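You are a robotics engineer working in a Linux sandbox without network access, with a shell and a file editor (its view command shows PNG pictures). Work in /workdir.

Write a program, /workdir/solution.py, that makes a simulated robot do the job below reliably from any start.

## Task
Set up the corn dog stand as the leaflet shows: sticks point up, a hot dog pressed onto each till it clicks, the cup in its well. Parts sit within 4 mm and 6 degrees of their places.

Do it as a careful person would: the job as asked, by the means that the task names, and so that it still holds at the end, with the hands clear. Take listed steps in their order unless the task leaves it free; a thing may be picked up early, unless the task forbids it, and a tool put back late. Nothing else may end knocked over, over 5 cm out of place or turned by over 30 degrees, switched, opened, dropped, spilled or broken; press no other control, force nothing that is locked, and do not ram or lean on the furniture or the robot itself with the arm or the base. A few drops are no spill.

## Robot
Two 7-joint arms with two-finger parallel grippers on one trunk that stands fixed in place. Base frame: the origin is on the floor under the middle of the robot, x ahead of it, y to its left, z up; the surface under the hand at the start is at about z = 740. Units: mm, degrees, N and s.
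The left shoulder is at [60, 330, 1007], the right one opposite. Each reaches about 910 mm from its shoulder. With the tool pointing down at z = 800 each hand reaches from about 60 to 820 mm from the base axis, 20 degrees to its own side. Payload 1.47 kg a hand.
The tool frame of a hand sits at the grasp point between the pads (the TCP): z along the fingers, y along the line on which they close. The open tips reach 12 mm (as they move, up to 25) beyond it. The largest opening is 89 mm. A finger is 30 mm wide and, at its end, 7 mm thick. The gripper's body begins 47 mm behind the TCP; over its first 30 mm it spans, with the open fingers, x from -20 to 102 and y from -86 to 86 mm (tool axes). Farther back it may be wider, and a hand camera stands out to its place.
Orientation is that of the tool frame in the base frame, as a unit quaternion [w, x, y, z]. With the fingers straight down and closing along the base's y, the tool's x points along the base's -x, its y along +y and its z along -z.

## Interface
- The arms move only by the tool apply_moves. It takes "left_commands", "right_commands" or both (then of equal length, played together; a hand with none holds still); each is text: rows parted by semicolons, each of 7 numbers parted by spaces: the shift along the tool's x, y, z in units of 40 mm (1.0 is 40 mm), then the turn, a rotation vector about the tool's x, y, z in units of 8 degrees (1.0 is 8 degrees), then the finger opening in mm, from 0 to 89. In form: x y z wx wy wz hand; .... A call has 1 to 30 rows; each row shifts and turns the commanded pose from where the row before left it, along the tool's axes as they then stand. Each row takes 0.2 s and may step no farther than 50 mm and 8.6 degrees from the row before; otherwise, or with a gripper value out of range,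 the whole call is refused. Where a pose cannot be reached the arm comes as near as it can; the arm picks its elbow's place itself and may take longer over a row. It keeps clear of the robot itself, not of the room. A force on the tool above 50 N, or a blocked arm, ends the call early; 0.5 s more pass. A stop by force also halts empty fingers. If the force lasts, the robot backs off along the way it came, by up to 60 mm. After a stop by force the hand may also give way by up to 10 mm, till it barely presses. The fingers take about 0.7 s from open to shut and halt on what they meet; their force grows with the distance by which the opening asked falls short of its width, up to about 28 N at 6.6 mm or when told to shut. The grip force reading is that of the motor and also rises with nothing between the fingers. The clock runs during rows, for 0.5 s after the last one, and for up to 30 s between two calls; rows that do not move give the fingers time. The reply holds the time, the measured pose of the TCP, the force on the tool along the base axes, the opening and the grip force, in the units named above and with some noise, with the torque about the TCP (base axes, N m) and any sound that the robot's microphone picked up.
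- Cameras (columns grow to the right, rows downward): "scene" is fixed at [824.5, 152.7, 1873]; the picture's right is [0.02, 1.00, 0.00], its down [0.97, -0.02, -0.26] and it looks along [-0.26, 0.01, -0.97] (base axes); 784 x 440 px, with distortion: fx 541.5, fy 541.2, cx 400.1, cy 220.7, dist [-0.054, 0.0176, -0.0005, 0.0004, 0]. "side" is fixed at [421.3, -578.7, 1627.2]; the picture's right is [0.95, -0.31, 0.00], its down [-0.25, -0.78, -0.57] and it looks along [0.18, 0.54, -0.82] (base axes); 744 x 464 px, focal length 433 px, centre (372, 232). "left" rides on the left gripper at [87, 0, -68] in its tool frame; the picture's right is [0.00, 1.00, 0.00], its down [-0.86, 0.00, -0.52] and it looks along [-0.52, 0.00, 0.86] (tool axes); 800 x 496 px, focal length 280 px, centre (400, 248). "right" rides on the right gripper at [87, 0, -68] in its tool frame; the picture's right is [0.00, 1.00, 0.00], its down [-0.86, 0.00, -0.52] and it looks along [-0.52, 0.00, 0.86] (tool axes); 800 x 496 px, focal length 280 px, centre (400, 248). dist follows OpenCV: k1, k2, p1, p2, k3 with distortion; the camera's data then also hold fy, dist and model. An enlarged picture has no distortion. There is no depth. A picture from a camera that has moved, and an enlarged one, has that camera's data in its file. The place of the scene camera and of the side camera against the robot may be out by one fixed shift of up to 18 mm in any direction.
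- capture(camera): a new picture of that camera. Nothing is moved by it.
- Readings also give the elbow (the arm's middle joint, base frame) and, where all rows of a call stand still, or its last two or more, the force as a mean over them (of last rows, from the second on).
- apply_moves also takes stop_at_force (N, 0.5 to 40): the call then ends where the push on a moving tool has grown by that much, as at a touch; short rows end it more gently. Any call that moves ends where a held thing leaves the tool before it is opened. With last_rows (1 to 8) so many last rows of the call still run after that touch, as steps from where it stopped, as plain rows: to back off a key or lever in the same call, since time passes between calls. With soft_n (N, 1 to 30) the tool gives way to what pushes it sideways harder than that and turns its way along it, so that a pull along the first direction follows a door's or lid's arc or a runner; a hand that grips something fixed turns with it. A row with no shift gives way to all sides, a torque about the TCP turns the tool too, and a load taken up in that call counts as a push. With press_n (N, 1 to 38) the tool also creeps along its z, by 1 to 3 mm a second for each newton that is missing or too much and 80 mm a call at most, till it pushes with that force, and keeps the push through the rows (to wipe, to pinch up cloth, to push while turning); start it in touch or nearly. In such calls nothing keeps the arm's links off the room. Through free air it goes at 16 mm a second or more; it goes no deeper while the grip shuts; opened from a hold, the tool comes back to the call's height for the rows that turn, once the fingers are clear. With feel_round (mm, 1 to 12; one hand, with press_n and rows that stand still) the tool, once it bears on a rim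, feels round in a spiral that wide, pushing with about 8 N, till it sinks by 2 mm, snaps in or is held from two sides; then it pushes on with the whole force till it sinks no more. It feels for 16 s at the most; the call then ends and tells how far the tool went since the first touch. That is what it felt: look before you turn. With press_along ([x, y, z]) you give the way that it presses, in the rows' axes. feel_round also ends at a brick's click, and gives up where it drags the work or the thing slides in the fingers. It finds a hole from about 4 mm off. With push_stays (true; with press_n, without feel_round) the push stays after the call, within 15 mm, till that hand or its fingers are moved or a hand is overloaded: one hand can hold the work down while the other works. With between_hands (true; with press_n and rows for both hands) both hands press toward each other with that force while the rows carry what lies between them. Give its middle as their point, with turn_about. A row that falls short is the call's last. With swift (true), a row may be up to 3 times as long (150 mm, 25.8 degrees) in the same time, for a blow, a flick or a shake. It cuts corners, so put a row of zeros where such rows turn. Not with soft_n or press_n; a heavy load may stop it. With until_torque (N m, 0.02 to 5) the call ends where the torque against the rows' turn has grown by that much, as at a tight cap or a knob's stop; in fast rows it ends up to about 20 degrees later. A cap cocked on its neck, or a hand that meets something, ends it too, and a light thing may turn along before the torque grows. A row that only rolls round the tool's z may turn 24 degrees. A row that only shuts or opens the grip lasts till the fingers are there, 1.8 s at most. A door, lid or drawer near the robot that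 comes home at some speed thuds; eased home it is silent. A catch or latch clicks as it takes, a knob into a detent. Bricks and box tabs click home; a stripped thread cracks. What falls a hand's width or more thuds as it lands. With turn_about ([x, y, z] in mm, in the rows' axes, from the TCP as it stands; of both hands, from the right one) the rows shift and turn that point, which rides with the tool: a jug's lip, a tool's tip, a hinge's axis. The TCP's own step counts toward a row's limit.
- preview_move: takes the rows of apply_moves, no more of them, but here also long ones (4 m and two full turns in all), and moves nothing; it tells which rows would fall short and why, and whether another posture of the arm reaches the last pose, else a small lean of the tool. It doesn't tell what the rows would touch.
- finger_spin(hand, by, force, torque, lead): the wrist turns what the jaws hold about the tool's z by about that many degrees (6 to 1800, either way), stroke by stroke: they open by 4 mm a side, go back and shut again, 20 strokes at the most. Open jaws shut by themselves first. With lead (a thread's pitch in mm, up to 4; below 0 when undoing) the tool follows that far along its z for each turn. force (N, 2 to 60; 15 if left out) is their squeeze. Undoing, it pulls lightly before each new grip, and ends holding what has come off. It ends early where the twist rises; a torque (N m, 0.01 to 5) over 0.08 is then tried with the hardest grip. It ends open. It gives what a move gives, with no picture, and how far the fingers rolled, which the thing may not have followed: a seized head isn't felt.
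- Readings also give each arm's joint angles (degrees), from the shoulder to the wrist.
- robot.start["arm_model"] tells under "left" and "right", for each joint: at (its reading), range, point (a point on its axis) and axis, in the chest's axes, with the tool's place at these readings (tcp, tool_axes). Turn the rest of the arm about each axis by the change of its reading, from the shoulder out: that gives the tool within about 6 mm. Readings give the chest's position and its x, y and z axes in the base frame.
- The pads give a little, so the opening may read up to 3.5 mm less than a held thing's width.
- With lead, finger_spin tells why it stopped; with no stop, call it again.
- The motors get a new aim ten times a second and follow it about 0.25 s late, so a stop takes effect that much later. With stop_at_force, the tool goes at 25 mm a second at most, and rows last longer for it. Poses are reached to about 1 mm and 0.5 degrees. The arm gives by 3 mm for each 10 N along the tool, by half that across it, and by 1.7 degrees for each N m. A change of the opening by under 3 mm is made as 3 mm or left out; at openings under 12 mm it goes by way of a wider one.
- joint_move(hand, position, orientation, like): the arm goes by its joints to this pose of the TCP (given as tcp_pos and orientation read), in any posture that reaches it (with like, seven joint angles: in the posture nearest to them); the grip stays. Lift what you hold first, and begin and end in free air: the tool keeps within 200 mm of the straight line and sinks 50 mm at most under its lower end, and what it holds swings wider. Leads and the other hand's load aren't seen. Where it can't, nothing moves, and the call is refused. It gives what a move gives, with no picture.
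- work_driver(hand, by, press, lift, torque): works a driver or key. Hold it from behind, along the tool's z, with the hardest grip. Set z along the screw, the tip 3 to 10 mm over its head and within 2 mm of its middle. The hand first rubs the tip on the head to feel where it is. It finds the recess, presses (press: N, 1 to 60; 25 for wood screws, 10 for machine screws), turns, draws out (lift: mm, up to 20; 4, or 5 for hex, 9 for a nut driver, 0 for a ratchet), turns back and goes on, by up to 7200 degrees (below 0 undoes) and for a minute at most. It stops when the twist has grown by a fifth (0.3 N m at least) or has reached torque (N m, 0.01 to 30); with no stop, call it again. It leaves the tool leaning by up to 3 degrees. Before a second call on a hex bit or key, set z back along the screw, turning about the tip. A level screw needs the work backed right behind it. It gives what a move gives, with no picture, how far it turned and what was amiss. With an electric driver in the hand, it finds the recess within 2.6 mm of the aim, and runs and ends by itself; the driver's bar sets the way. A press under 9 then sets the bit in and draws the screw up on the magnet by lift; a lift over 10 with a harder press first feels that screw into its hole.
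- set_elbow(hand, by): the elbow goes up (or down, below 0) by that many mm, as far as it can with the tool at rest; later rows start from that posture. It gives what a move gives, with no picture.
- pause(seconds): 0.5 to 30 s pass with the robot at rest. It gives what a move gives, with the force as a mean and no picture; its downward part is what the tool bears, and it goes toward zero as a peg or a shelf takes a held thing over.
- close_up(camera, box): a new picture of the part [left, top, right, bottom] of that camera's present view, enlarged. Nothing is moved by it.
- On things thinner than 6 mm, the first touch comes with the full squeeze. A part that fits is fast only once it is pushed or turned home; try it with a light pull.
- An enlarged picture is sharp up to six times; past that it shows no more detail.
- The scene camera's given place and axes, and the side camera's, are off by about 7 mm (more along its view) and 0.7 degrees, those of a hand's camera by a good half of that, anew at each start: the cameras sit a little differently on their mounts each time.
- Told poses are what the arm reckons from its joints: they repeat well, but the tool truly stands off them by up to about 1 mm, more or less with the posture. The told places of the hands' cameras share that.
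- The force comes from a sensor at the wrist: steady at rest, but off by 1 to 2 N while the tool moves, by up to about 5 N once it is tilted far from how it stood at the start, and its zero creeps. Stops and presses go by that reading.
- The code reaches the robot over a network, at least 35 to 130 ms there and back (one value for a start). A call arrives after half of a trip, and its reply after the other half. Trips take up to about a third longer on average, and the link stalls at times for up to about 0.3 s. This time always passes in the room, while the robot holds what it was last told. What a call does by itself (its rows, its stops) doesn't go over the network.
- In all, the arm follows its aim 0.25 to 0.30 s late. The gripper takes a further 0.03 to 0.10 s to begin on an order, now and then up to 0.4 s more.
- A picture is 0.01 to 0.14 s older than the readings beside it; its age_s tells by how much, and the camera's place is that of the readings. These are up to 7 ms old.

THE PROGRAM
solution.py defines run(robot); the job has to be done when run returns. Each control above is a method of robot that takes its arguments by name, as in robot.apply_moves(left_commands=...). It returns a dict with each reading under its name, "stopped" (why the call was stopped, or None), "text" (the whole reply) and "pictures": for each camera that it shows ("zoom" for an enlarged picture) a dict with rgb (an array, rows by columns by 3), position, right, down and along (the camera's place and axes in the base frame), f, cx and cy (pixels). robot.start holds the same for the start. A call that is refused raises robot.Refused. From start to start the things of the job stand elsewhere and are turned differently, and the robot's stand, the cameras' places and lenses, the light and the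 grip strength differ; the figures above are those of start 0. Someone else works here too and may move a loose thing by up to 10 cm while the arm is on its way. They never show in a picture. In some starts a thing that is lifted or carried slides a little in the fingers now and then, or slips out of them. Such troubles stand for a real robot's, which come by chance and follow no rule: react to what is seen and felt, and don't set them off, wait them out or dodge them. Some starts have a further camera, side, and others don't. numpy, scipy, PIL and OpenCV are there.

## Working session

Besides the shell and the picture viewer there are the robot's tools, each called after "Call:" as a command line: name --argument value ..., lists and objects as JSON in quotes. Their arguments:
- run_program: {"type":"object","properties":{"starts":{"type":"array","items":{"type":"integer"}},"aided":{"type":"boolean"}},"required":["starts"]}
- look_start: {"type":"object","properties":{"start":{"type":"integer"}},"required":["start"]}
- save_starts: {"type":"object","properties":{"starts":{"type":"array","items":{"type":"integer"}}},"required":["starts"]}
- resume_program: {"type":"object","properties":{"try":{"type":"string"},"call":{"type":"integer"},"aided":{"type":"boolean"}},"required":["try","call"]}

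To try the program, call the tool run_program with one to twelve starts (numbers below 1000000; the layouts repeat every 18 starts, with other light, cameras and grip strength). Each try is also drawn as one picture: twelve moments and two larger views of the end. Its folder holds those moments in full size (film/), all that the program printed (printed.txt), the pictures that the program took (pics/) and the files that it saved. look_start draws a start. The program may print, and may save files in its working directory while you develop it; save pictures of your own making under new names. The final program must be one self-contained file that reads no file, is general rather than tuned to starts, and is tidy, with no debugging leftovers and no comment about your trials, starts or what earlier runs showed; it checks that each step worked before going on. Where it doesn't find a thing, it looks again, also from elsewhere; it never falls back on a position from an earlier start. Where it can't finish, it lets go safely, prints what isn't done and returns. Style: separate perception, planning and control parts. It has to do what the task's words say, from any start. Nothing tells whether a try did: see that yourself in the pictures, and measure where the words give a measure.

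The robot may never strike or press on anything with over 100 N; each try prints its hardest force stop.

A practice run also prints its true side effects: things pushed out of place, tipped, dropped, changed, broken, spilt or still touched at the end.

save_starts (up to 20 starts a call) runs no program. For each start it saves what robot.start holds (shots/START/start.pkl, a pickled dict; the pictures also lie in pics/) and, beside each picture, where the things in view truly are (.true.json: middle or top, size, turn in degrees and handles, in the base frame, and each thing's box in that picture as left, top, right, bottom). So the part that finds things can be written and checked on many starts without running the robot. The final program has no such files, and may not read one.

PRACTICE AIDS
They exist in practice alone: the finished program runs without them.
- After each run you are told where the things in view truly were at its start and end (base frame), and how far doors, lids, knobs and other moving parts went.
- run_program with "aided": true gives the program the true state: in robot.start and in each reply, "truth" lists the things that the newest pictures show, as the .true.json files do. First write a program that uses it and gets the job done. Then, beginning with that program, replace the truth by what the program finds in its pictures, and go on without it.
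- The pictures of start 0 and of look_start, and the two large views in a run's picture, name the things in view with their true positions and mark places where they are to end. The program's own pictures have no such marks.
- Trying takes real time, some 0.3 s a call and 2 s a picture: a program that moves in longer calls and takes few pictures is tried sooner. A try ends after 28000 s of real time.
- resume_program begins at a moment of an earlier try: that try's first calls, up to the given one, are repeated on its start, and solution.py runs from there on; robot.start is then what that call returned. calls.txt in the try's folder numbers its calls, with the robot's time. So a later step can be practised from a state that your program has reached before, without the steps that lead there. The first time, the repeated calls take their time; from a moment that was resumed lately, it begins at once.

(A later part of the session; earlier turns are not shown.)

View /tmp/sc0.png

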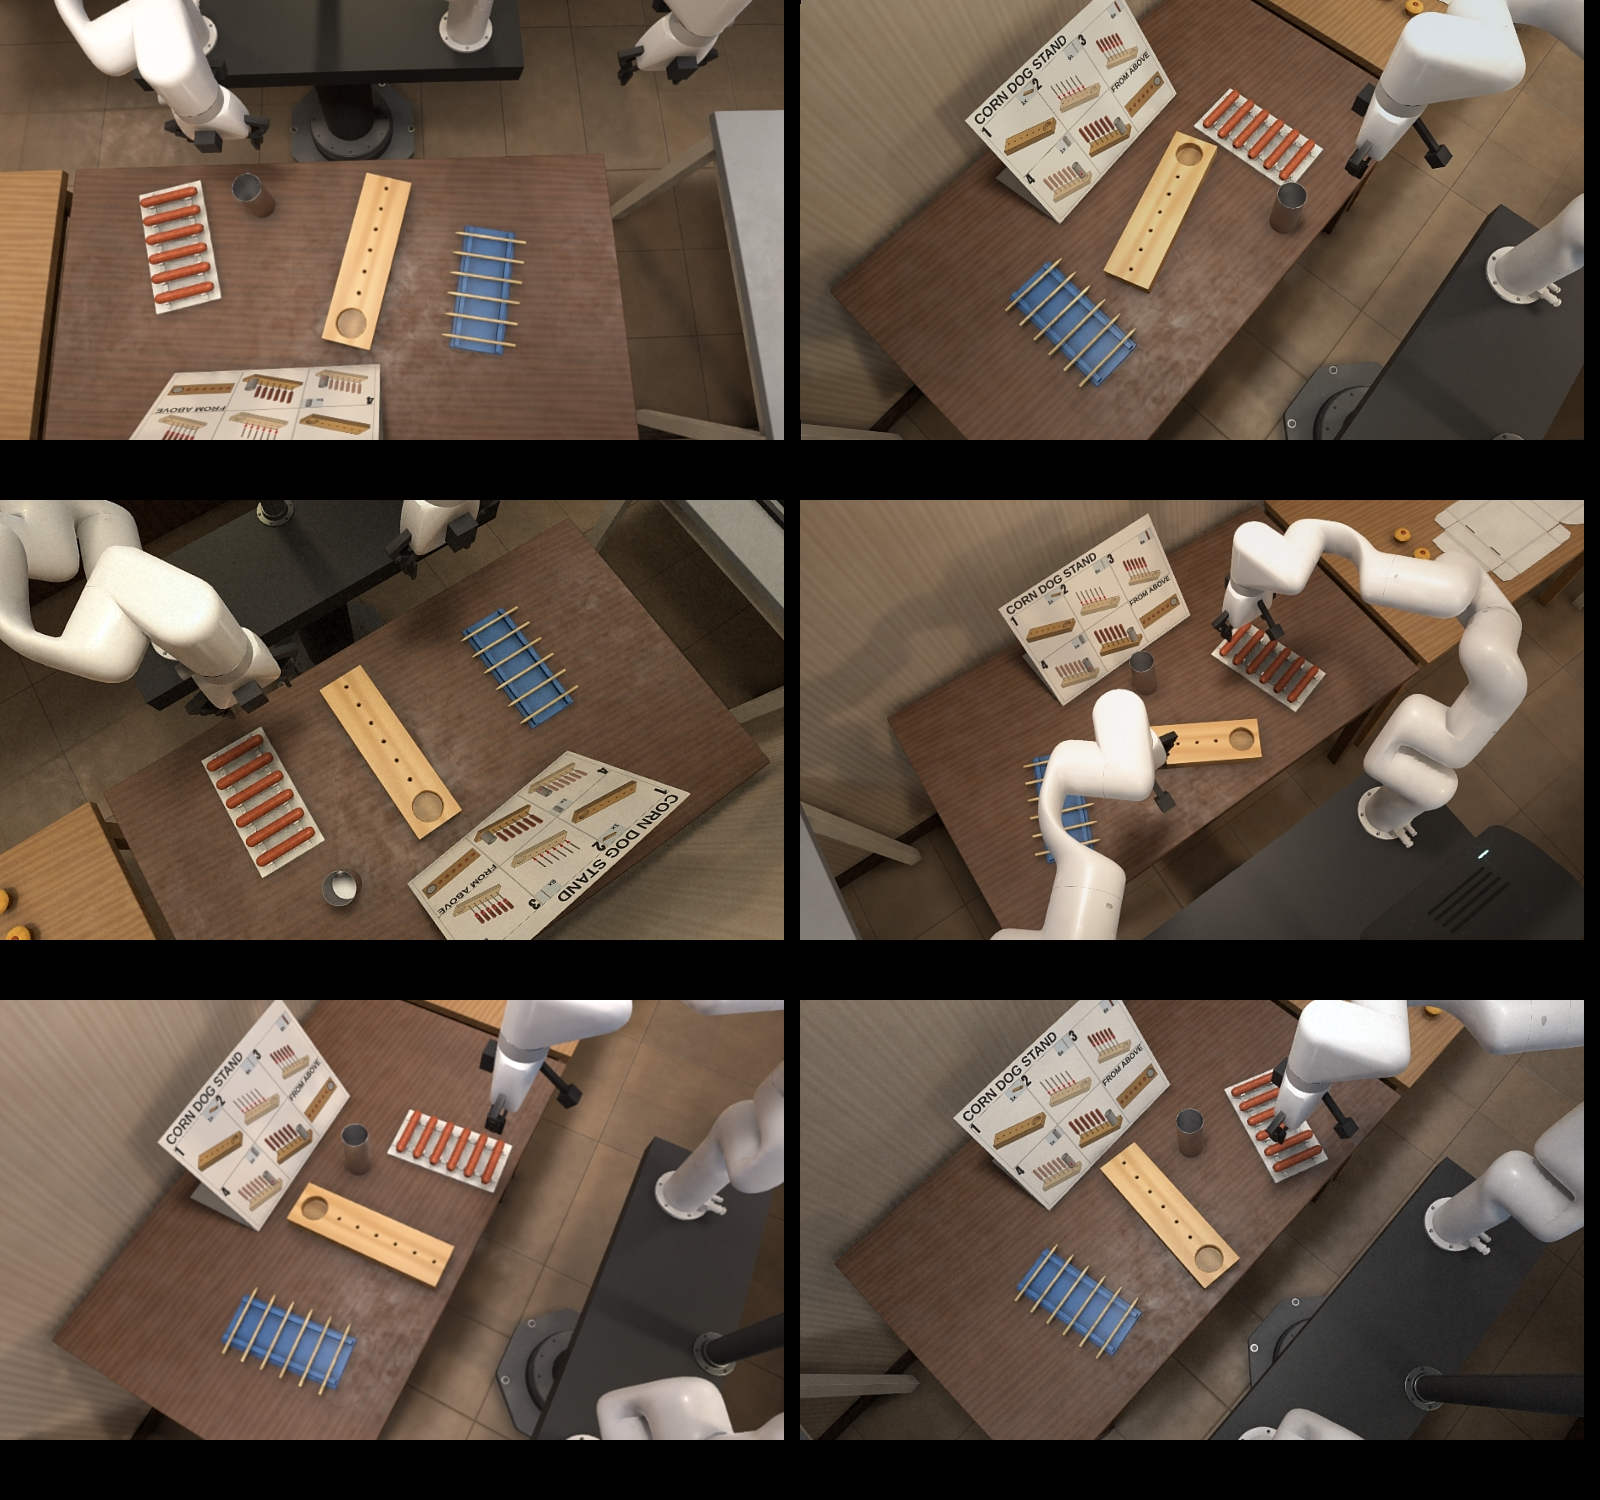

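View /tmp/sc1.png

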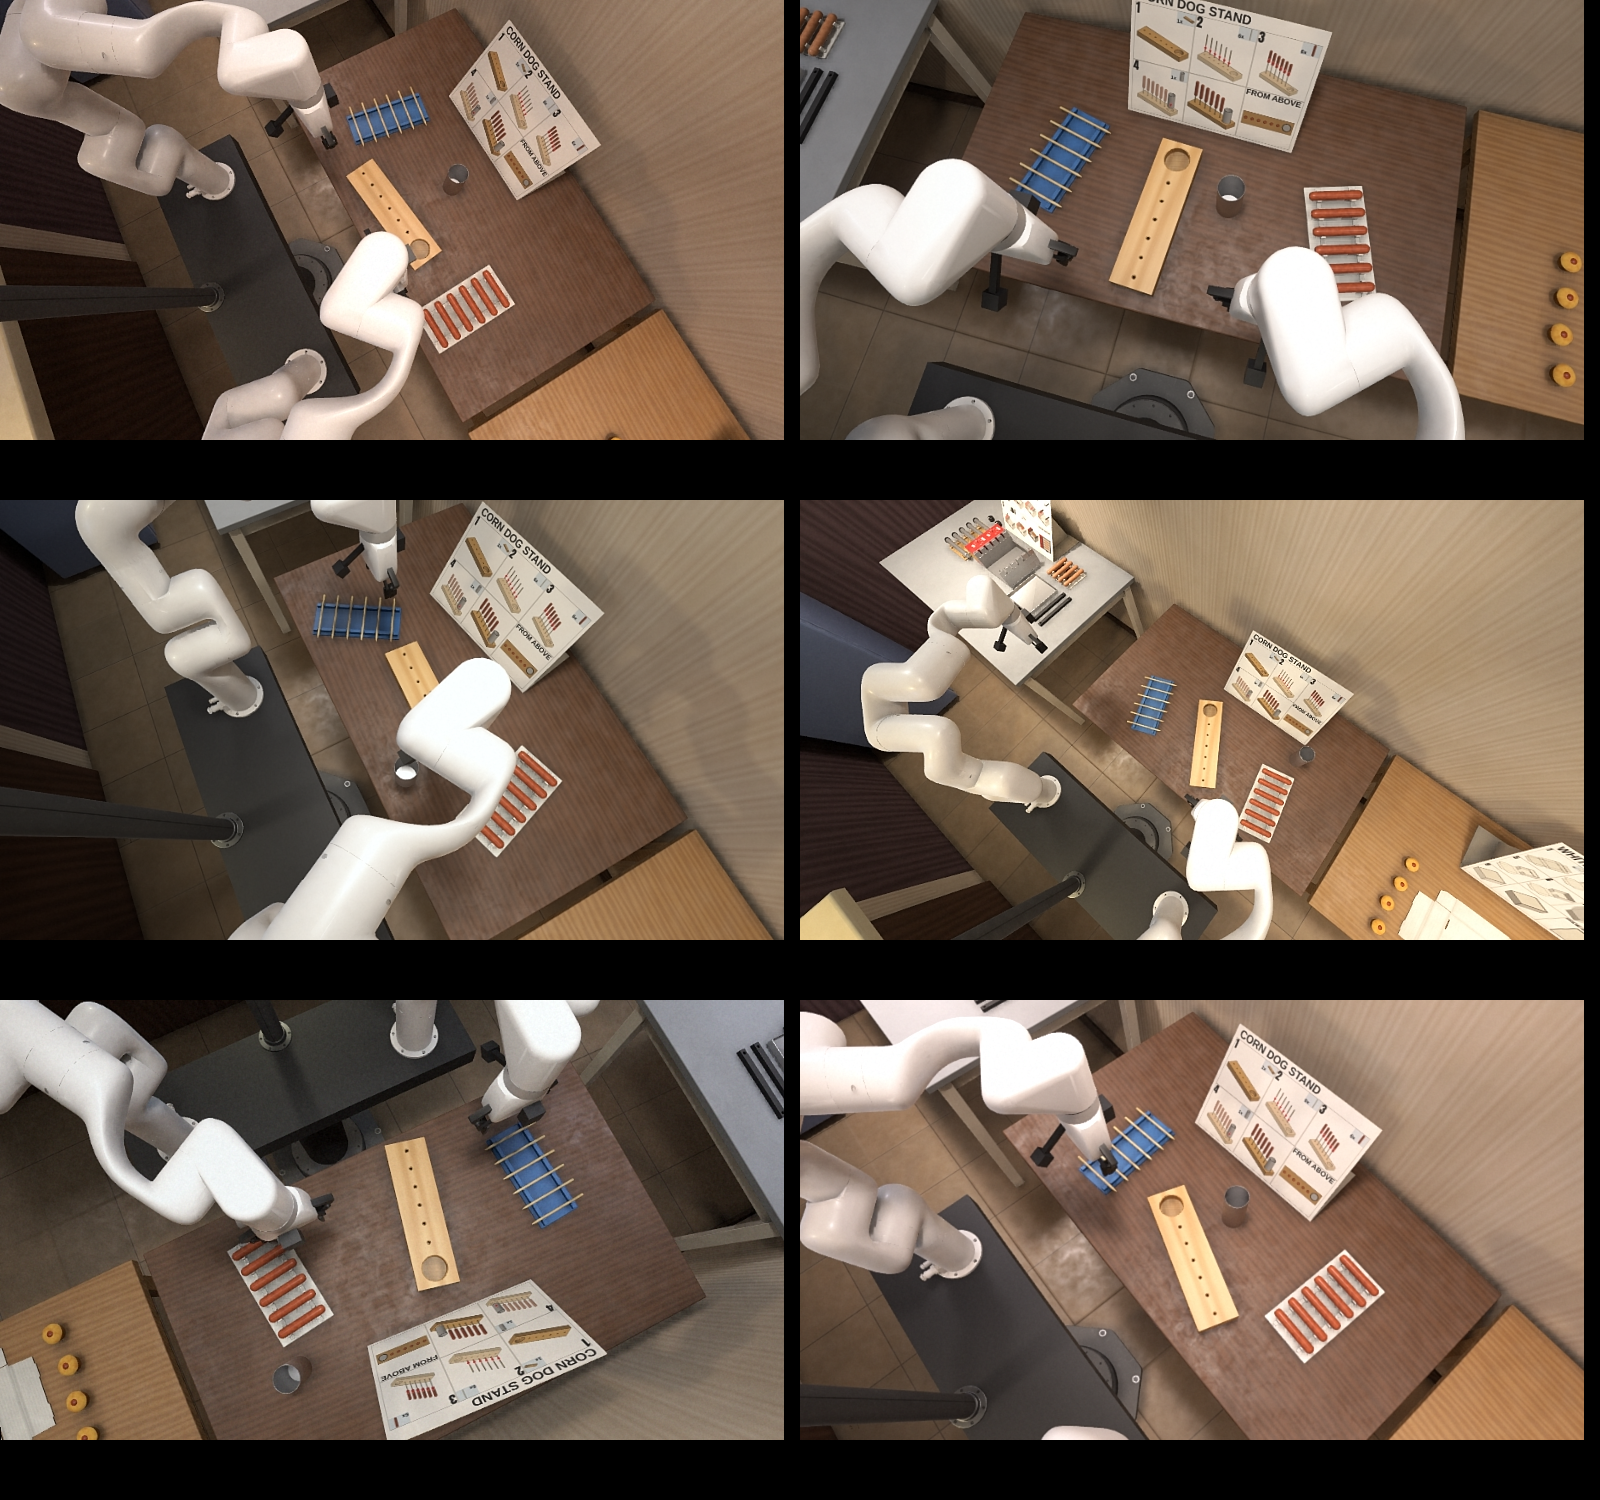

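View /tmp/sc2.png

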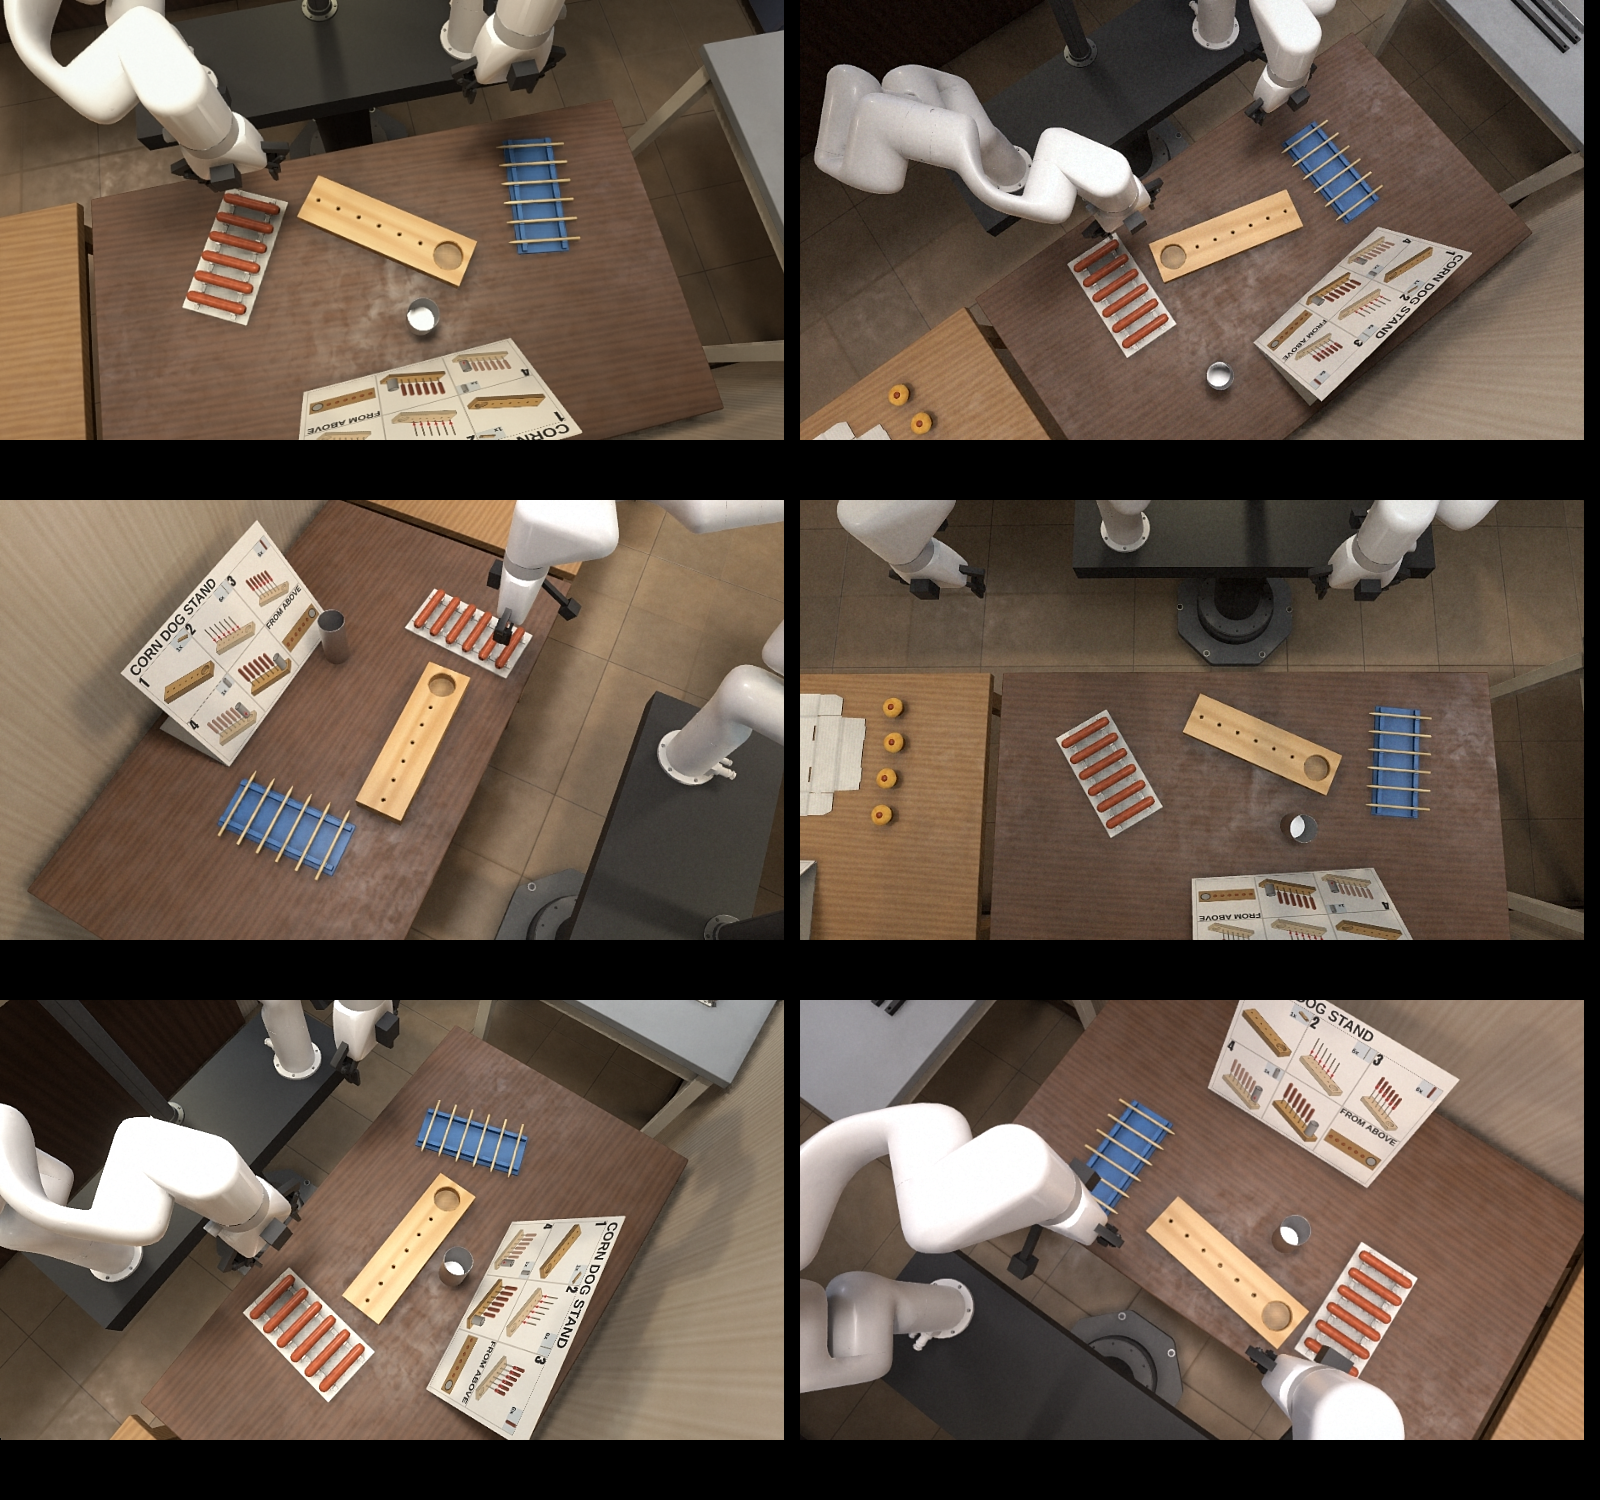

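```bash
cd /workdir; mkdir -p dev; cat > dev/base.py <<'E'
import numpy as np, cv2, pickle, time
from scipy.spatial.transform import Rotation as Rot

def unit(v):
    v=np.asarray(v,float); return v/np.linalg.norm(v)
def quat_R(q): return Rot.from_quat([q[1],q[2],q[3],q[0]]).as_matrix()
def R_quat(R):
    q=Rot.from_matrix(R).as_quat(); return [float(q[3]),float(q[0]),float(q[1]),float(q[2])]
def frame(z,x):
    z=unit(z); x=np.asarray(x,float); x=unit(x-z*(x@z)); return np.column_stack([x,np.cross(z,x),z])
class Bot:
    def __init__(s,robot):
        s.r=robot; s.last=dict(robot.start); s.grip={'left':89,'right':89}; s.n=0
    def upd(s,rep):
        s.last.update(rep); s.rep=rep; return rep
    def pose(s,h): return np.array(s.last[h+'_tcp_pos'],float),quat_R(s.last[h+'_orientation'])
    def rows(s,h,targets,step=35,turn=7):
        p,R=s.pose(h); out=[]
        for (p1,R1,g) in targets:
            p1=np.asarray(p1,float)
            rv=Rot.from_matrix(R.T@R1).as_rotvec()
            n=max(1,int(np.ceil(max(np.linalg.norm(p1-p)/step,np.degrees(np.linalg.norm(rv))/turn))))
            d=(p1-p)/n; dR=Rot.from_rotvec(rv/n).as_matrix()
            for i in range(n):
                out.append(list(R.T@d/40)+list(np.degrees(rv/n)/8)+[g]); R=R@dR
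            p=p1;R=R1
        return out
    def send(s,h,rows,**k):
        t=';'.join(' '.join('%.4f'%v for v in r) for r in rows)
        return s.upd(s.r.apply_moves(**{h+'_commands':t},**k))
    def move(s,h,p,R,g=None,step=35,turn=7,**k):
        if g is not None: s.grip[h]=g
        rows=s.rows(h,[(p,R,s.grip[h])],step,turn)
        for i in range(0,len(rows),30): rep=s.send(h,rows[i:i+30],**k)
        a,b=s.pose(h)
        print('move',h,np.round(p,1),'err',np.round(a-p,1),'%.2f'%np.degrees(Rot.from_matrix(b.T@R).magnitude()),rep['stopped'],s.last[h+'_joint angles'],s.last[h+'_force'],s.last[h+'_width'],s.last[h+'_grasp_force'],list(rep.get('pictures',{})),s.last['time'])
        return rep
    def save(s,name,pic):
        pickle.dump(dict(pic=pic,last={k:v for k,v in s.last.items() if k!='pictures'}),open(name+'.pkl','wb'))
        cv2.imwrite(name+'.png',pic['rgb'][...,::-1])
    def cap(s,c,name=None):
        rep=s.r.capture(camera=c); pic=rep['pictures'][c]
        if name: s.save(name,pic)
        return pic
    def zoom(s,c,box,name=None):
        rep=s.r.close_up(camera=c,box=[int(v) for v in box]); pic=rep['pictures']['zoom']
        if name: s.save(name,pic)
        return pic
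def project(pic,P):
    d=np.asarray(P,float)-pic['position']; z=d@pic['along']
    return np.stack([pic['cx']+pic['f']*(d@pic['right'])/z,pic['cy']+pic['f']*(d@pic['down'])/z],-1)
E
cat > dev/p1.py <<'E'
def run(robot):
    b=Bot(robot)
    print(dir(robot))
    b.zoom('side',[440,80,650,320],'leaf_side')
    down=frame([0,0,-1],[-1,0,0])
    rep=b.move('right',[600,-50,1050],frame([0.3,0,-1],[-1,0,0]))
    print(rep['text']); print(rep.keys())
    pic=b.cap('right','r1')
    uv=project(pic,[950,-50,850]); 
    z=b.zoom('right',[uv[0]-170,uv[1]-110,uv[0]+170,uv[1]+110],'leaf_r')
    print({k:(v if k!='rgb' else v.shape) for k,v in z.items()})
    b.move('right',[560,-325,900],frame([0,0,-1],[0.25,-1,0]))
    pic=b.cap('right','r2')
    b.move('right',[560,-325,900],down)
    b.move('right',[560,-325,880],frame([0,0.3,-1],[-0.25,1,0]))
    pic=b.cap('right','r3')
    uv=project(pic,[550,-265,760]); b.zoom('right',[uv[0]-100,uv[1]-62,uv[0]+100,uv[1]+62],'dog_end')
    b.move('left',[700,330,880],down)
    pic=b.cap('left','l1')
    uv=project(pic,[640,338,760]); b.zoom('left',[uv[0]-150,uv[1]-93,uv[0]+150,uv[1]+93],'sticks')
    b.move('left',[640,90,900],down)
    pic=b.cap('left','l2')
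    uv=project(pic,[560,105,776]); b.zoom('left',[uv[0]-100,uv[1]-62,uv[0]+100,uv[1]+62],'holes')
    b.cap('side','side1')
E
cat dev/base.py dev/p1.py > solution.py
```

```text
(no output)
```

Call:
run_program --starts '[0]' --aided true

```text
start 0: the program ran to its end; ended at 20 s after 17 calls; force stops 0; side effects: none; picture: runs/002_start0/film.png
truly, at the start (base frame, mm): skewer block middle [615.0, 90.0, 758.0], turned -15.0 degrees; pointed stick middle [577.0, 349.0, 761.0], turned 170.0 degrees; pointed stick middle [619.0, 342.0, 761.0], turned 170.0 degrees; pointed stick middle [661.0, 334.0, 761.0], turned 170.0 degrees; pointed stick middle [703.0, 326.0, 761.0], turned 170.0 degrees; pointed stick middle [746.0, 318.0, 761.0], turned 170.0 degrees; pointed stick middle [788.0, 310.0, 761.0], turned 170.0 degrees; dipping cup middle [485.0, -142.0, 805.0], turned 123.0 degrees; hot dog middle [466.0, -344.0, 760.0], turned -165.0 degrees; hot dog middle [508.0, -334.0, 760.0], turned -165.0 degrees; hot dog middle [550.0, -325.0, 760.0], turned -165.0 degrees; hot dog middle [592.0, -315.0, 760.0], turned -165.0 degrees; hot dog middle [633.0, -306.0, 760.0], turned -165.0 degrees; hot dog middle [675.0, -296.0, 760.0], turned -165.0 degrees; ribbed board middle [571.0, -320.0, 750.0], turned -77.0 degrees
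truly, at the end (base frame, mm): skewer block middle [615.0, 90.0, 758.0], turned -15.0 degrees; pointed stick middle [577.0, 349.0, 761.0], turned 170.0 degrees; pointed stick middle [619.0, 342.0, 761.0], turned 170.0 degrees; pointed stick middle [661.0, 334.0, 761.0], turned 170.0 degrees; pointed stick middle [703.0, 326.0, 761.0], turned 170.0 degrees; pointed stick middle [746.0, 318.0, 761.0], turned 170.0 degrees; pointed stick middle [788.0, 310.0, 761.0], turned 170.0 degrees; dipping cup middle [485.0, -142.0, 805.0], turned 123.0 degrees; hot dog middle [466.0, -344.0, 760.0], turned -165.0 degrees; hot dog middle [508.0, -334.0, 760.0], turned -165.0 degrees; hot dog middle [550.0, -325.0, 760.0], turned -165.0 degrees; hot dog middle [592.0, -315.0, 760.0], turned -165.0 degrees; hot dog middle [633.0, -306.0, 760.0], turned -165.0 degrees; hot dog middle [675.0, -296.0, 760.0], turned -165.0 degrees; ribbed board middle [571.0, -320.0, 750.0], turned -77.0 degrees; stick rest middle [682.0, 330.0, 751.0], turned -101.0 degrees
'__lt__', '__module__', '__ne__', '__new__', '__reduce__', '__reduce_ex__', '__repr__', '__setattr__', '__sizeof__', '__static_attributes__', '__str__', '__subclasshook__', '__weakref__', '_answer', '_n', 'start']
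move right [ 600  -50 1050] err [ 0.   0.2 -0.1] 0.16 None [59.0, 16.3, -33.6, 90.7, 1.3, 60.8, -152.9] [0.0, -0.1, -0.3] 88.7 0.1 [] 2.1
time: 2.1
left_tcp_pos: [338.8, 617.8, 1010.0]
left_orientation: [0.0, 0.0, 1.0, 0.0]
left_force: [0.1, 0.2, 0.0]
left_ft_torque: [-0.02, 0.02, 0.0]
left_width: 88.7
left_grasp_force: 0.0
left_joint angles: [-42.4, -14.7, -3.1, 125.1, -0.8, 69.5, 134.9]
left_elbow: [40.9, 315.8, 1303.8]
right_tcp_pos: [600.0, -49.8, 1049.9]
right_orientation: [0.145, 0.001, 0.989, -0.001]
right_force: [0.0, -0.1, -0.3]
right_ft_torque: [0.02, -0.01, 0.01]
right_width: 88.7
right_grasp_force: 0.1
right_joint angles: [59.0, 16.3, -33.6, 90.7, 1.3, 60.8, -152.9]
right_elbow: [149.1, -238.9, 1276.1]
right joints allow a turn about the tool's z of: [360.0, -20.0]
chest position: [0.2, 0.1, 1007.0]
chest axes: [[1.0, 0.0001, -0.0001], [-0.0001, 1.0, 0.0], [0.0001, 0.0, 1.0]]
dict_keys(['stopped', 'text', 'time', 'left_tcp_pos', 'left_orientation', 'left_force', 'left_ft_torque', 'left_width', 'left_grasp_force', 'left_joint angles', 'left_elbow', 'right_tcp_pos', 'right_orientation', 'right_force', 'right_ft_torque', 'right_width', 'right_grasp_force', 'right_joint angles', 'right_elbow', "right joints allow a turn about the tool's z of", 'chest position', 'chest axes', 'truth', 'pictures'])
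{'position': array([ 497.8,  -48.7, 1091.3]), 'right': array([ 1.6e-03,  1.0e+00, -6.0e-04]), 'down': array([ 6.690e-01, -6.000e-04,  7.432e-01]), 'along': array([ 0.7432, -0.0016, -0.669 ]), 'f': 631.1, 'cx': 402.3, 'cy': 90.2, 'age_s': 0.029, 'rgb': (496, 800, 3)}
move right [ 560 -325  900] err [ 17.6 129.3  69.1] 49.33 None [-44.2, 91.9, 120.5, 105.2, -88.7, 112.2, -175.6] [0.2, -0.2, -0.5] 88.7 0.0 [] 6.9
move right [ 560 -325  900] err [-0.9  0.   1.1] 0.36 None [-59.5, 97.6, 115.9, 109.6, -88.7, 117.0, -131.1] [-0.1, -0.2, 0.1] 88.7 0.1 [] 9.4
move right [ 560 -325  880] err [0.3 0.3 0.2] 0.38 None [-69.3, 99.6, 110.1, 110.3, -78.9, 101.3, -61.8] [0.0, 0.2, 0.0] 88.7 0.1 [] 12.2
move left [700 330 880] err [-0.4  0.4  0.1] 0.00 None [8.9, 38.5, -12.7, 77.8, 8.7, 64.6, 175.2] [0.6, 0.2, 0.0] 88.7 0.1 [] 16.7
move left [640  90 900] err [-0.3 -0.3 -0.2] 0.16 None [64.8, 57.9, -71.9, 77.2, 54.3, 82.0, 175.4] [0.1, 0.0, -0.4] 88.7 0.0 [] 19.3
```

```bash
cd /workdir; ls -R runs/002_start0 | head -70; cat runs/002_start0/calls.txt | cut -c1-200; head -c 1500 runs/002_start0/printed.txt
```

```text
runs/002_start0:
calls.txt
dog_end.pkl
dog_end.png
film
film.png
holes.pkl
holes.png
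l1.pkl
l1.png
l2.pkl
l2.png
leaf_r.pkl
leaf_r.png
leaf_side.pkl
leaf_side.png
pics
printed.txt
r1.pkl
r1.png
r2.pkl
r2.png
r3.pkl
r3.png
side1.pkl
side1.png
solution.py
sticks.pkl
sticks.png

runs/002_start0/film:
00_0s.png
01_0s.png
02_7s.png
03_7s.png
04_7s.png
05_12s.png
06_12s.png
07_19s.png
08_19s.png
09_19s.png
10_20s.png
11_20s.png

runs/002_start0/pics:
000_left.json
000_left.png
000_right.json
000_right.png
000_scene.json
000_scene.png
000_side.json
000_side.png
001_zoom.json
001_zoom.png
003_right.json
003_right.png
004_zoom.json
004_zoom.png
007_right.json
007_right.png
011_right.json
011_right.png
012_zoom.json
012_zoom.png
014_left.json
014_left.png
015_zoom.json
015_zoom.png
018_left.json
1 0.1 s close_up
2 2.1 s apply_moves
3 2.2 s capture
4 2.3 s close_up
5 6.9 s apply_moves
6 7.0 s capture
7 9.4 s apply_moves
8 12.2 s apply_moves
9 12.3 s capture
10 12.5 s close_up
11 16.7 s apply_moves
12 16.8 s capture
13 16.9 s close_up
14 19.3 s apply_moves
15 19.4 s capture
16 19.6 s close_up
17 19.7 s capture
['Refused', '__class__', '__delattr__', '__dict__', '__dir__', '__doc__', '__eq__', '__firstlineno__', '__format__', '__ge__', '__getattr__', '__getattribute__', '__getstate__', '__gt__', '__hash__', '__init__', '__init_subclass__', '__le__', '__lt__', '__module__', '__ne__', '__new__', '__reduce__', '__reduce_ex__', '__repr__', '__setattr__', '__sizeof__', '__static_attributes__', '__str__', '__subclasshook__', '__weakref__', '_answer', '_n', 'start']
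move right [ 600  -50 1050] err [ 0.   0.2 -0.1] 0.16 None [59.0, 16.3, -33.6, 90.7, 1.3, 60.8, -152.9] [0.0, -0.1, -0.3] 88.7 0.1 [] 2.1
time: 2.1
left_tcp_pos: [338.8, 617.8, 1010.0]
left_orientation: [0.0, 0.0, 1.0, 0.0]
left_force: [0.1, 0.2, 0.0]
left_ft_torque: [-0.02, 0.02, 0.0]
left_width: 88.7
left_grasp_force: 0.0
left_joint angles: [-42.4, -14.7, -3.1, 125.1, -0.8, 69.5, 134.9]
left_elbow: [40.9, 315.8, 1303.8]
right_tcp_pos: [600.0, -49.8, 1049.9]
right_orientation: [0.145, 0.001, 0.989, -0.001]
right_force: [0.0, -0.1, -0.3]
right_ft_torque: [0.02, -0.01, 0.01]
right_width: 88.7
right_grasp_force: 0.1
right_joint angles: [59.0, 16.3, -33.6, 90.7, 1.3, 60.8, -152.9]
right_elbow: [149.1, -238.9, 1276.1]
right joints allow a turn about the tool's z of: [360.0, -20.0]
chest position: [0.2, 0.1, 1007.0]
chest axes: [[1.0, 0.0001, -0.0001], [-0.0001, 1.0, 0.0], [0.0001, 0.0, 1.0]]
dict_keys(['stopped', 'text', 'time', 'left_tcp_pos', 'left_orientation', 'left_force', 'left_ft_torque', 'left_width', 'left_grasp_force', 'l
```

```bash
cd /workdir; cat > dev/mont.py <<'E'
import sys
from PIL import Image, ImageDraw
out=sys.argv[1]; cols=int(sys.argv[2]); w=int(sys.argv[3]); fs=sys.argv[4:]
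ims=[Image.open(f).convert('RGB') for f in fs]
h=max(int(i.height*w/i.width) for i in ims)
W=Image.new('RGB',(cols*w,((len(ims)+cols-1)//cols)*h))
for k,(i,f) in enumerate(zip(ims,fs)):
    i=i.resize((w,int(i.height*w/i.width)),Image.LANCZOS); ImageDraw.Draw(i).text((3,3),f.split('/')[-1],fill=(0,255,0))
    W.paste(i,((k%cols)*w,(k//cols)*h))
W.save(out)
E
cd runs/002_start0; python3 ../../dev/mont.py /tmp/m.png 2 800 leaf_r.png r3.png dog_end.png sticks.png l2.png holes.png
```

```text
(no output)
```

View /tmp/m.png

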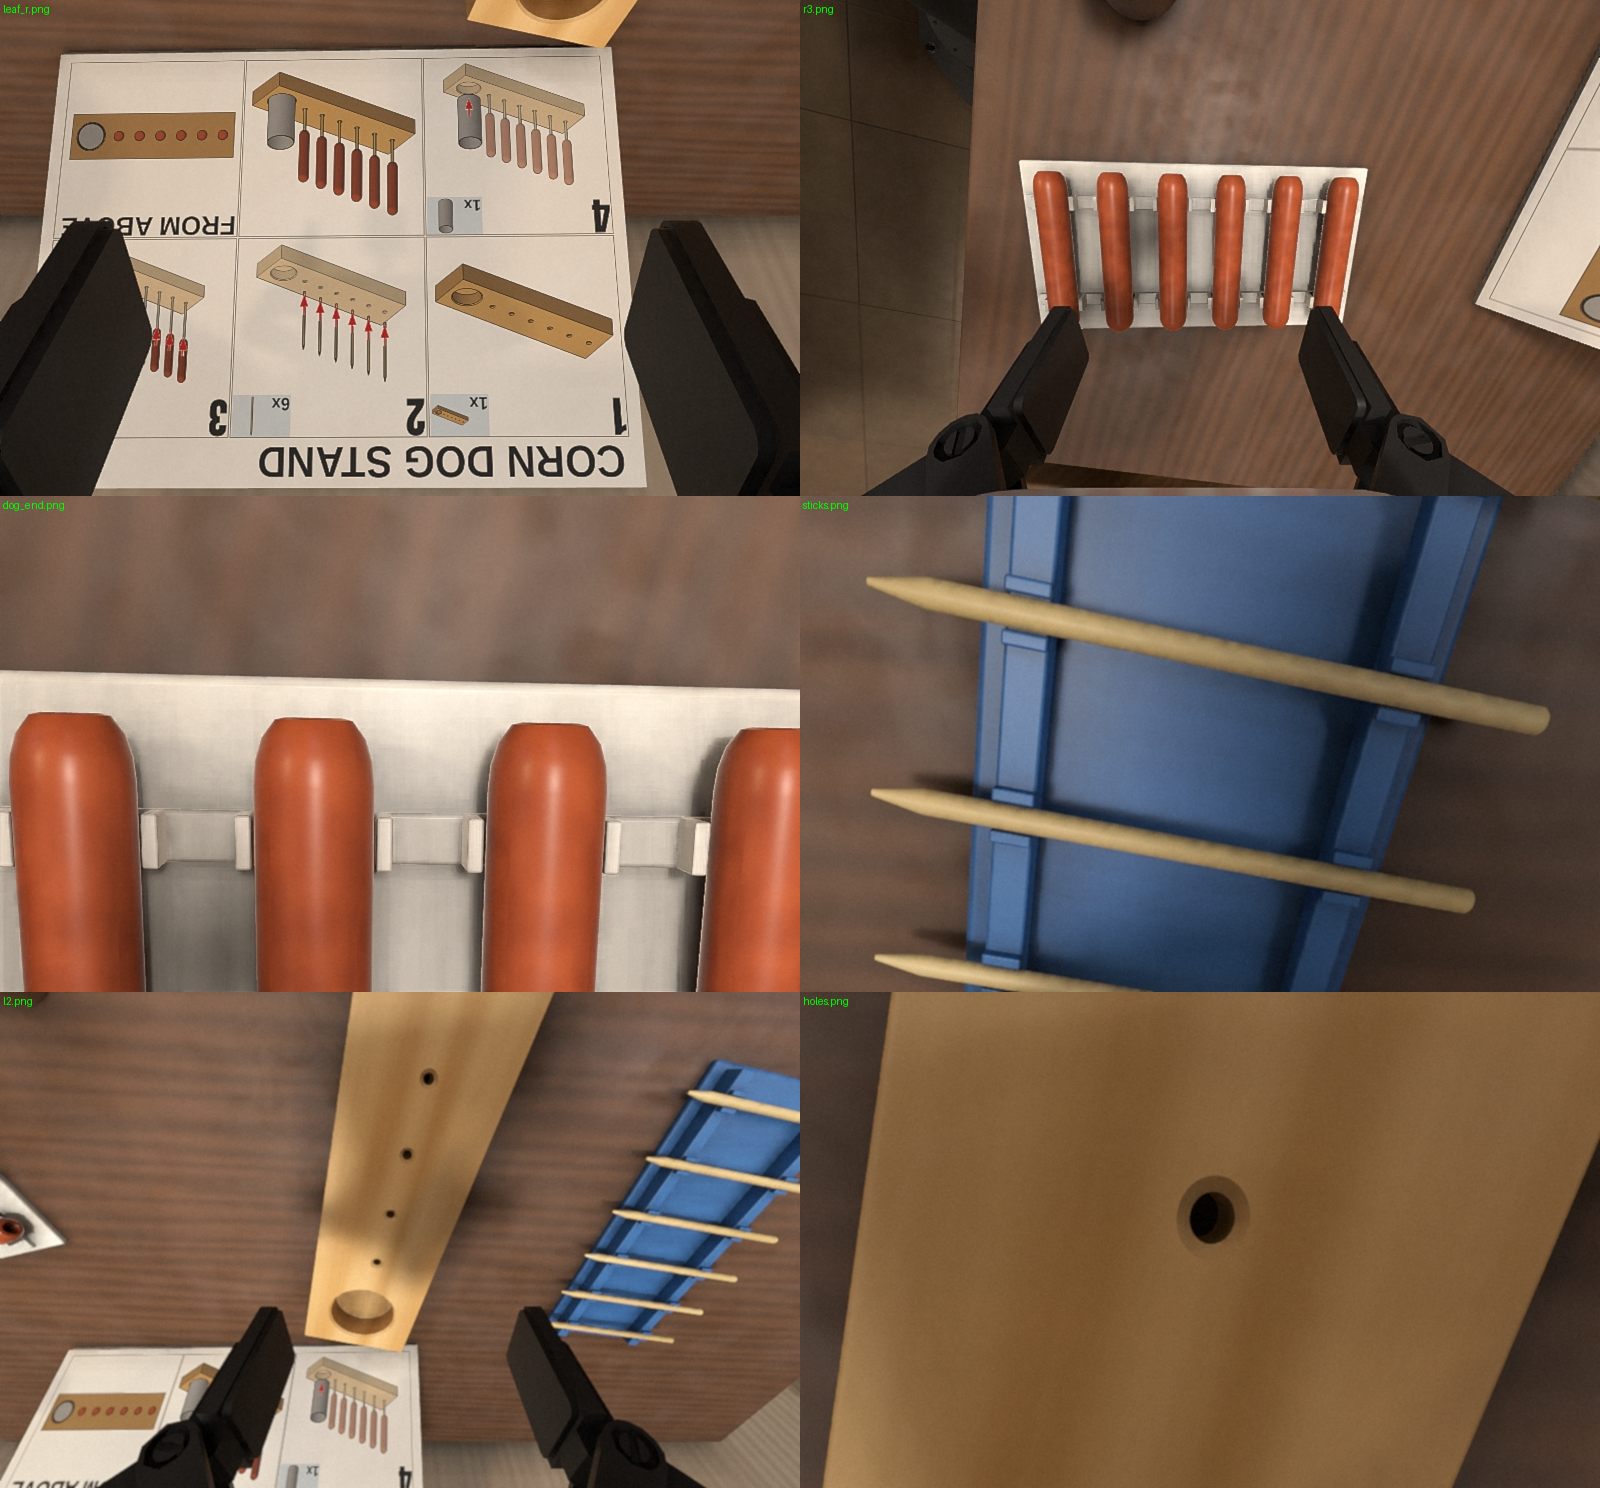

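```bash
cd /workdir; cat > dev/kin.py <<'E'
class Kin:
    def __init__(s,model,chest,axes):
        A=np.array(axes,float).T; c=np.array(chest,float)
        s.q0=np.radians(model['at']); s.lo,s.hi=np.radians(np.array(model['range'],float)).T
        s.pt=np.array(model['point'],float)@A.T+c; ax=np.array(model['axis'],float)@A.T; s.ax=ax/np.linalg.norm(ax,axis=1)[:,None]
        s.tcp=A@np.array(model['tcp'],float)+c
        s.R0=Rot.from_matrix(A@np.array(model['tool_axes'],float).T).as_matrix()
        s.K=np.array([[[0,-a[2],a[1]],[a[2],0,-a[0]],[-a[1],a[0],0]] for a in s.ax]); s.K2=s.K@s.K
    def fk(s,q):
        q=np.atleast_2d(q); n=len(q); R=np.tile(np.eye(3),(n,1,1)); t=np.zeros((n,3)); P=np.empty((n,7,3)); W=np.empty((n,7,3))
        d=q-s.q0
        for j in range(7):
            P[:,j]=R@s.pt[j]+t; W[:,j]=R@s.ax[j]
            R=R@(np.eye(3)+np.sin(d[:,j])[:,None,None]*s.K[j]+(1-np.cos(d[:,j]))[:,None,None]*s.K2[j])
            t=P[:,j]-R@s.pt[j]
        return R@s.tcp+t,R@s.R0,P,W
    def ik(s,p,R,q,iters=40,margin=np.radians(4)):
        q=np.array(np.atleast_2d(q),float); L=250.
        for it in range(iters):
            pp,RR,P,W=s.fk(q)
            e=np.concatenate([(p-pp)/L,Rot.from_matrix(R@RR.transpose(0,2,1)).as_rotvec()],1)
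            J=np.concatenate([np.cross(W,pp[:,None]-P)/L,W],2).transpose(0,2,1)
            lam=1e-4+0.05*(e*e).sum(1)
            def step(J): return (J.transpose(0,2,1)@np.linalg.solve(J@J.transpose(0,2,1)+lam[:,None,None]*np.eye(6),e[...,None]))[...,0]
            dq=step(J)
            blocked=((q<=s.lo+margin+1e-9)&(dq<0))|((q>=s.hi-margin-1e-9)&(dq>0))
            if blocked.any(): dq=step(J*~blocked[:,None,:])
            dq*=np.minimum(1,0.5/np.maximum(np.abs(dq).max(1),1e-9))[:,None]
            q=q+dq
            for j in (0,2,4,6): q[:,j]=(q[:,j]+np.pi)%(2*np.pi)-np.pi if it<iters//2 else q[:,j]
            q=np.clip(q,s.lo+margin,s.hi-margin)
        pp,RR,P,W=s.fk(q)
        ok=(np.linalg.norm(p-pp,axis=1)<0.5)&(Rot.from_matrix(R@RR.transpose(0,2,1)).magnitude()<0.005)
        return q,ok
E
cat > dev/t1.py <<'E'
exec(open('dev/base.py').read()); exec(open('dev/kin.py').read())
st=pickle.load(open('shots/0/start.pkl','rb'))
np.set_printoptions(precision=1,suppress=True,linewidth=150)
K={h:Kin(st['arm_model'][h],st['chest position'],st['chest axes']) for h in('left','right')}
for h in K:
    p,R,P,W=K[h].fk(np.zeros(7)); print(h,p,R,P,W)
print(K['right'].fk(np.radians([59.0, 16.3, -33.6, 90.7, 1.3, 60.8, -152.9]))[0],[600,-49.8,1049.9])
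print(K['right'].fk(np.radians([-69.3, 99.6, 110.1, 110.3, -78.9, 101.3, -61.8]))[0],[560.3,-324.7,880.2])
print(K['left'].fk(np.radians([64.8, 57.9, -71.9, 77.2, 54.3, 82.0, 175.4]))[0],[639.7,89.7,899.8])
E
python3 dev/t1.py
```

```text
left [[ -41.   330.  1889.3]] [[[-1.  0. -0.]
  [-0. -1. -0.]
  [-0. -0.  1.]]] [[[  60.1  330.  1007. ]
  [  60.1  330.  1007. ]
  [  60.1  330.  1300. ]
  [ 112.6  330.  1300. ]
  [  35.   330.  1642.5]
  [  35.   330.  1642.5]
  [ -41.   330.  1739.5]]] [[[ 0.  0. -1.]
  [ 0.  1.  0.]
  [-0.  0. -1.]
  [ 0.  1.  0.]
  [ 0.  0. -1.]
  [ 0.  1.  0.]
  [ 0.  0. -1.]]]
right [[ -40.8 -330.  1889.4]] [[[-1.  0.  0.]
  [-0. -1.  0.]
  [ 0.  0.  1.]]] [[[  60.1 -330.  1007. ]
  [  60.1 -330.  1007. ]
  [  60.1 -330.  1300. ]
  [ 112.6 -330.  1300. ]
  [  35.1 -330.  1642.5]
  [  35.1 -330.  1642.5]
  [ -40.9 -330.  1739.6]]] [[[ 0.  0.  1.]
  [ 0.  1.  0.]
  [ 0. -0.  1.]
  [-0.  1.  0.]
  [ 0. -0.  1.]
  [-0.  1.  0.]
  [ 0.  0.  1.]]]
[[ 599.5  -49.4 1048.9]] [600, -49.8, 1049.9]
[[ 560.5 -325.5  879.8]] [560.3, -324.7, 880.2]
[[639.7  90.  899.2]] [639.7, 89.7, 899.8]
```

```bash
cd /workdir; cat >> dev/base.py <<'E'
def jmove(b,K,h,p,R,like=None):
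    q=np.radians(b.last[h+'_joint angles']) if like is None else np.radians(like)
    seeds=q+np.random.default_rng(0).normal(0,0.7,(40,7)); seeds[0]=q
    Q,ok=K[h].ik(np.asarray(p,float),R,seeds)
    Q=Q[ok]; qq=Q[np.argmin(((Q-q)**2).sum(1))]
    t=time.time()
    rep=b.upd(b.r.joint_move(hand=h,position=[float(v) for v in p],orientation=R_quat(R),like=[float(v) for v in np.degrees(qq)]))
    a,r=b.pose(h)
    print('jmove',h,np.round(p,1),'err',np.round(a-p,1),'%.2f'%np.degrees(Rot.from_matrix(r.T@R).magnitude()),rep['stopped'],np.round(np.degrees(qq),1),b.last[h+'_joint angles'],b.last['time'],'real %.1f'%(time.time()-t))
    return rep
E
cat > dev/p2.py <<'E'
def run(robot):
    b=Bot(robot); st=robot.start
    K={h:Kin(st['arm_model'][h],st['chest position'],st['chest axes']) for h in('left','right')}
    P=np.array([520,-100,1000.])
    rep=jmove(b,K,'right',P,frame([0,0,-1],[-1,0,0])); print(rep['text'])
    # left camera looks along -y at the right gripper
    a=np.radians(31)
    jmove(b,K,'left',[520,250,1000.],frame([0,-np.cos(a),-np.sin(a)],[0,0,-1]))
    def shot(n):
        t=time.time(); pic=b.cap('left',n+'_w'); t1=time.time()
        uv=project(pic,P+[0,0,40]); b.zoom('left',[uv[0]-120,uv[1]-75,uv[0]+120,uv[1]+75],n); print('real',t1-t,time.time()-t1)
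    shot('side89')
    b.move('right',P,frame([0,0,-1],[-1,0,0]),g=6); print(b.rep['text'])
    shot('side6')
    jmove(b,K,'right',P,frame([0,0,-1],[0,1,0]))
    shot('front6'); b.cap('right','own6')
    for g in (20,32,58,89):
        b.move('right',P,frame([0,0,-1],[0,1,0]),g=g); shot('front%d'%g); b.cap('right','own%d'%g)
    b.cap('side','sidecam')
    print(robot.preview_move(right_commands='10 0 0 0 0 0 89')['text'])
E
cat dev/base.py dev/kin.py dev/p2.py > solution.py
```

```text
(no output)
```

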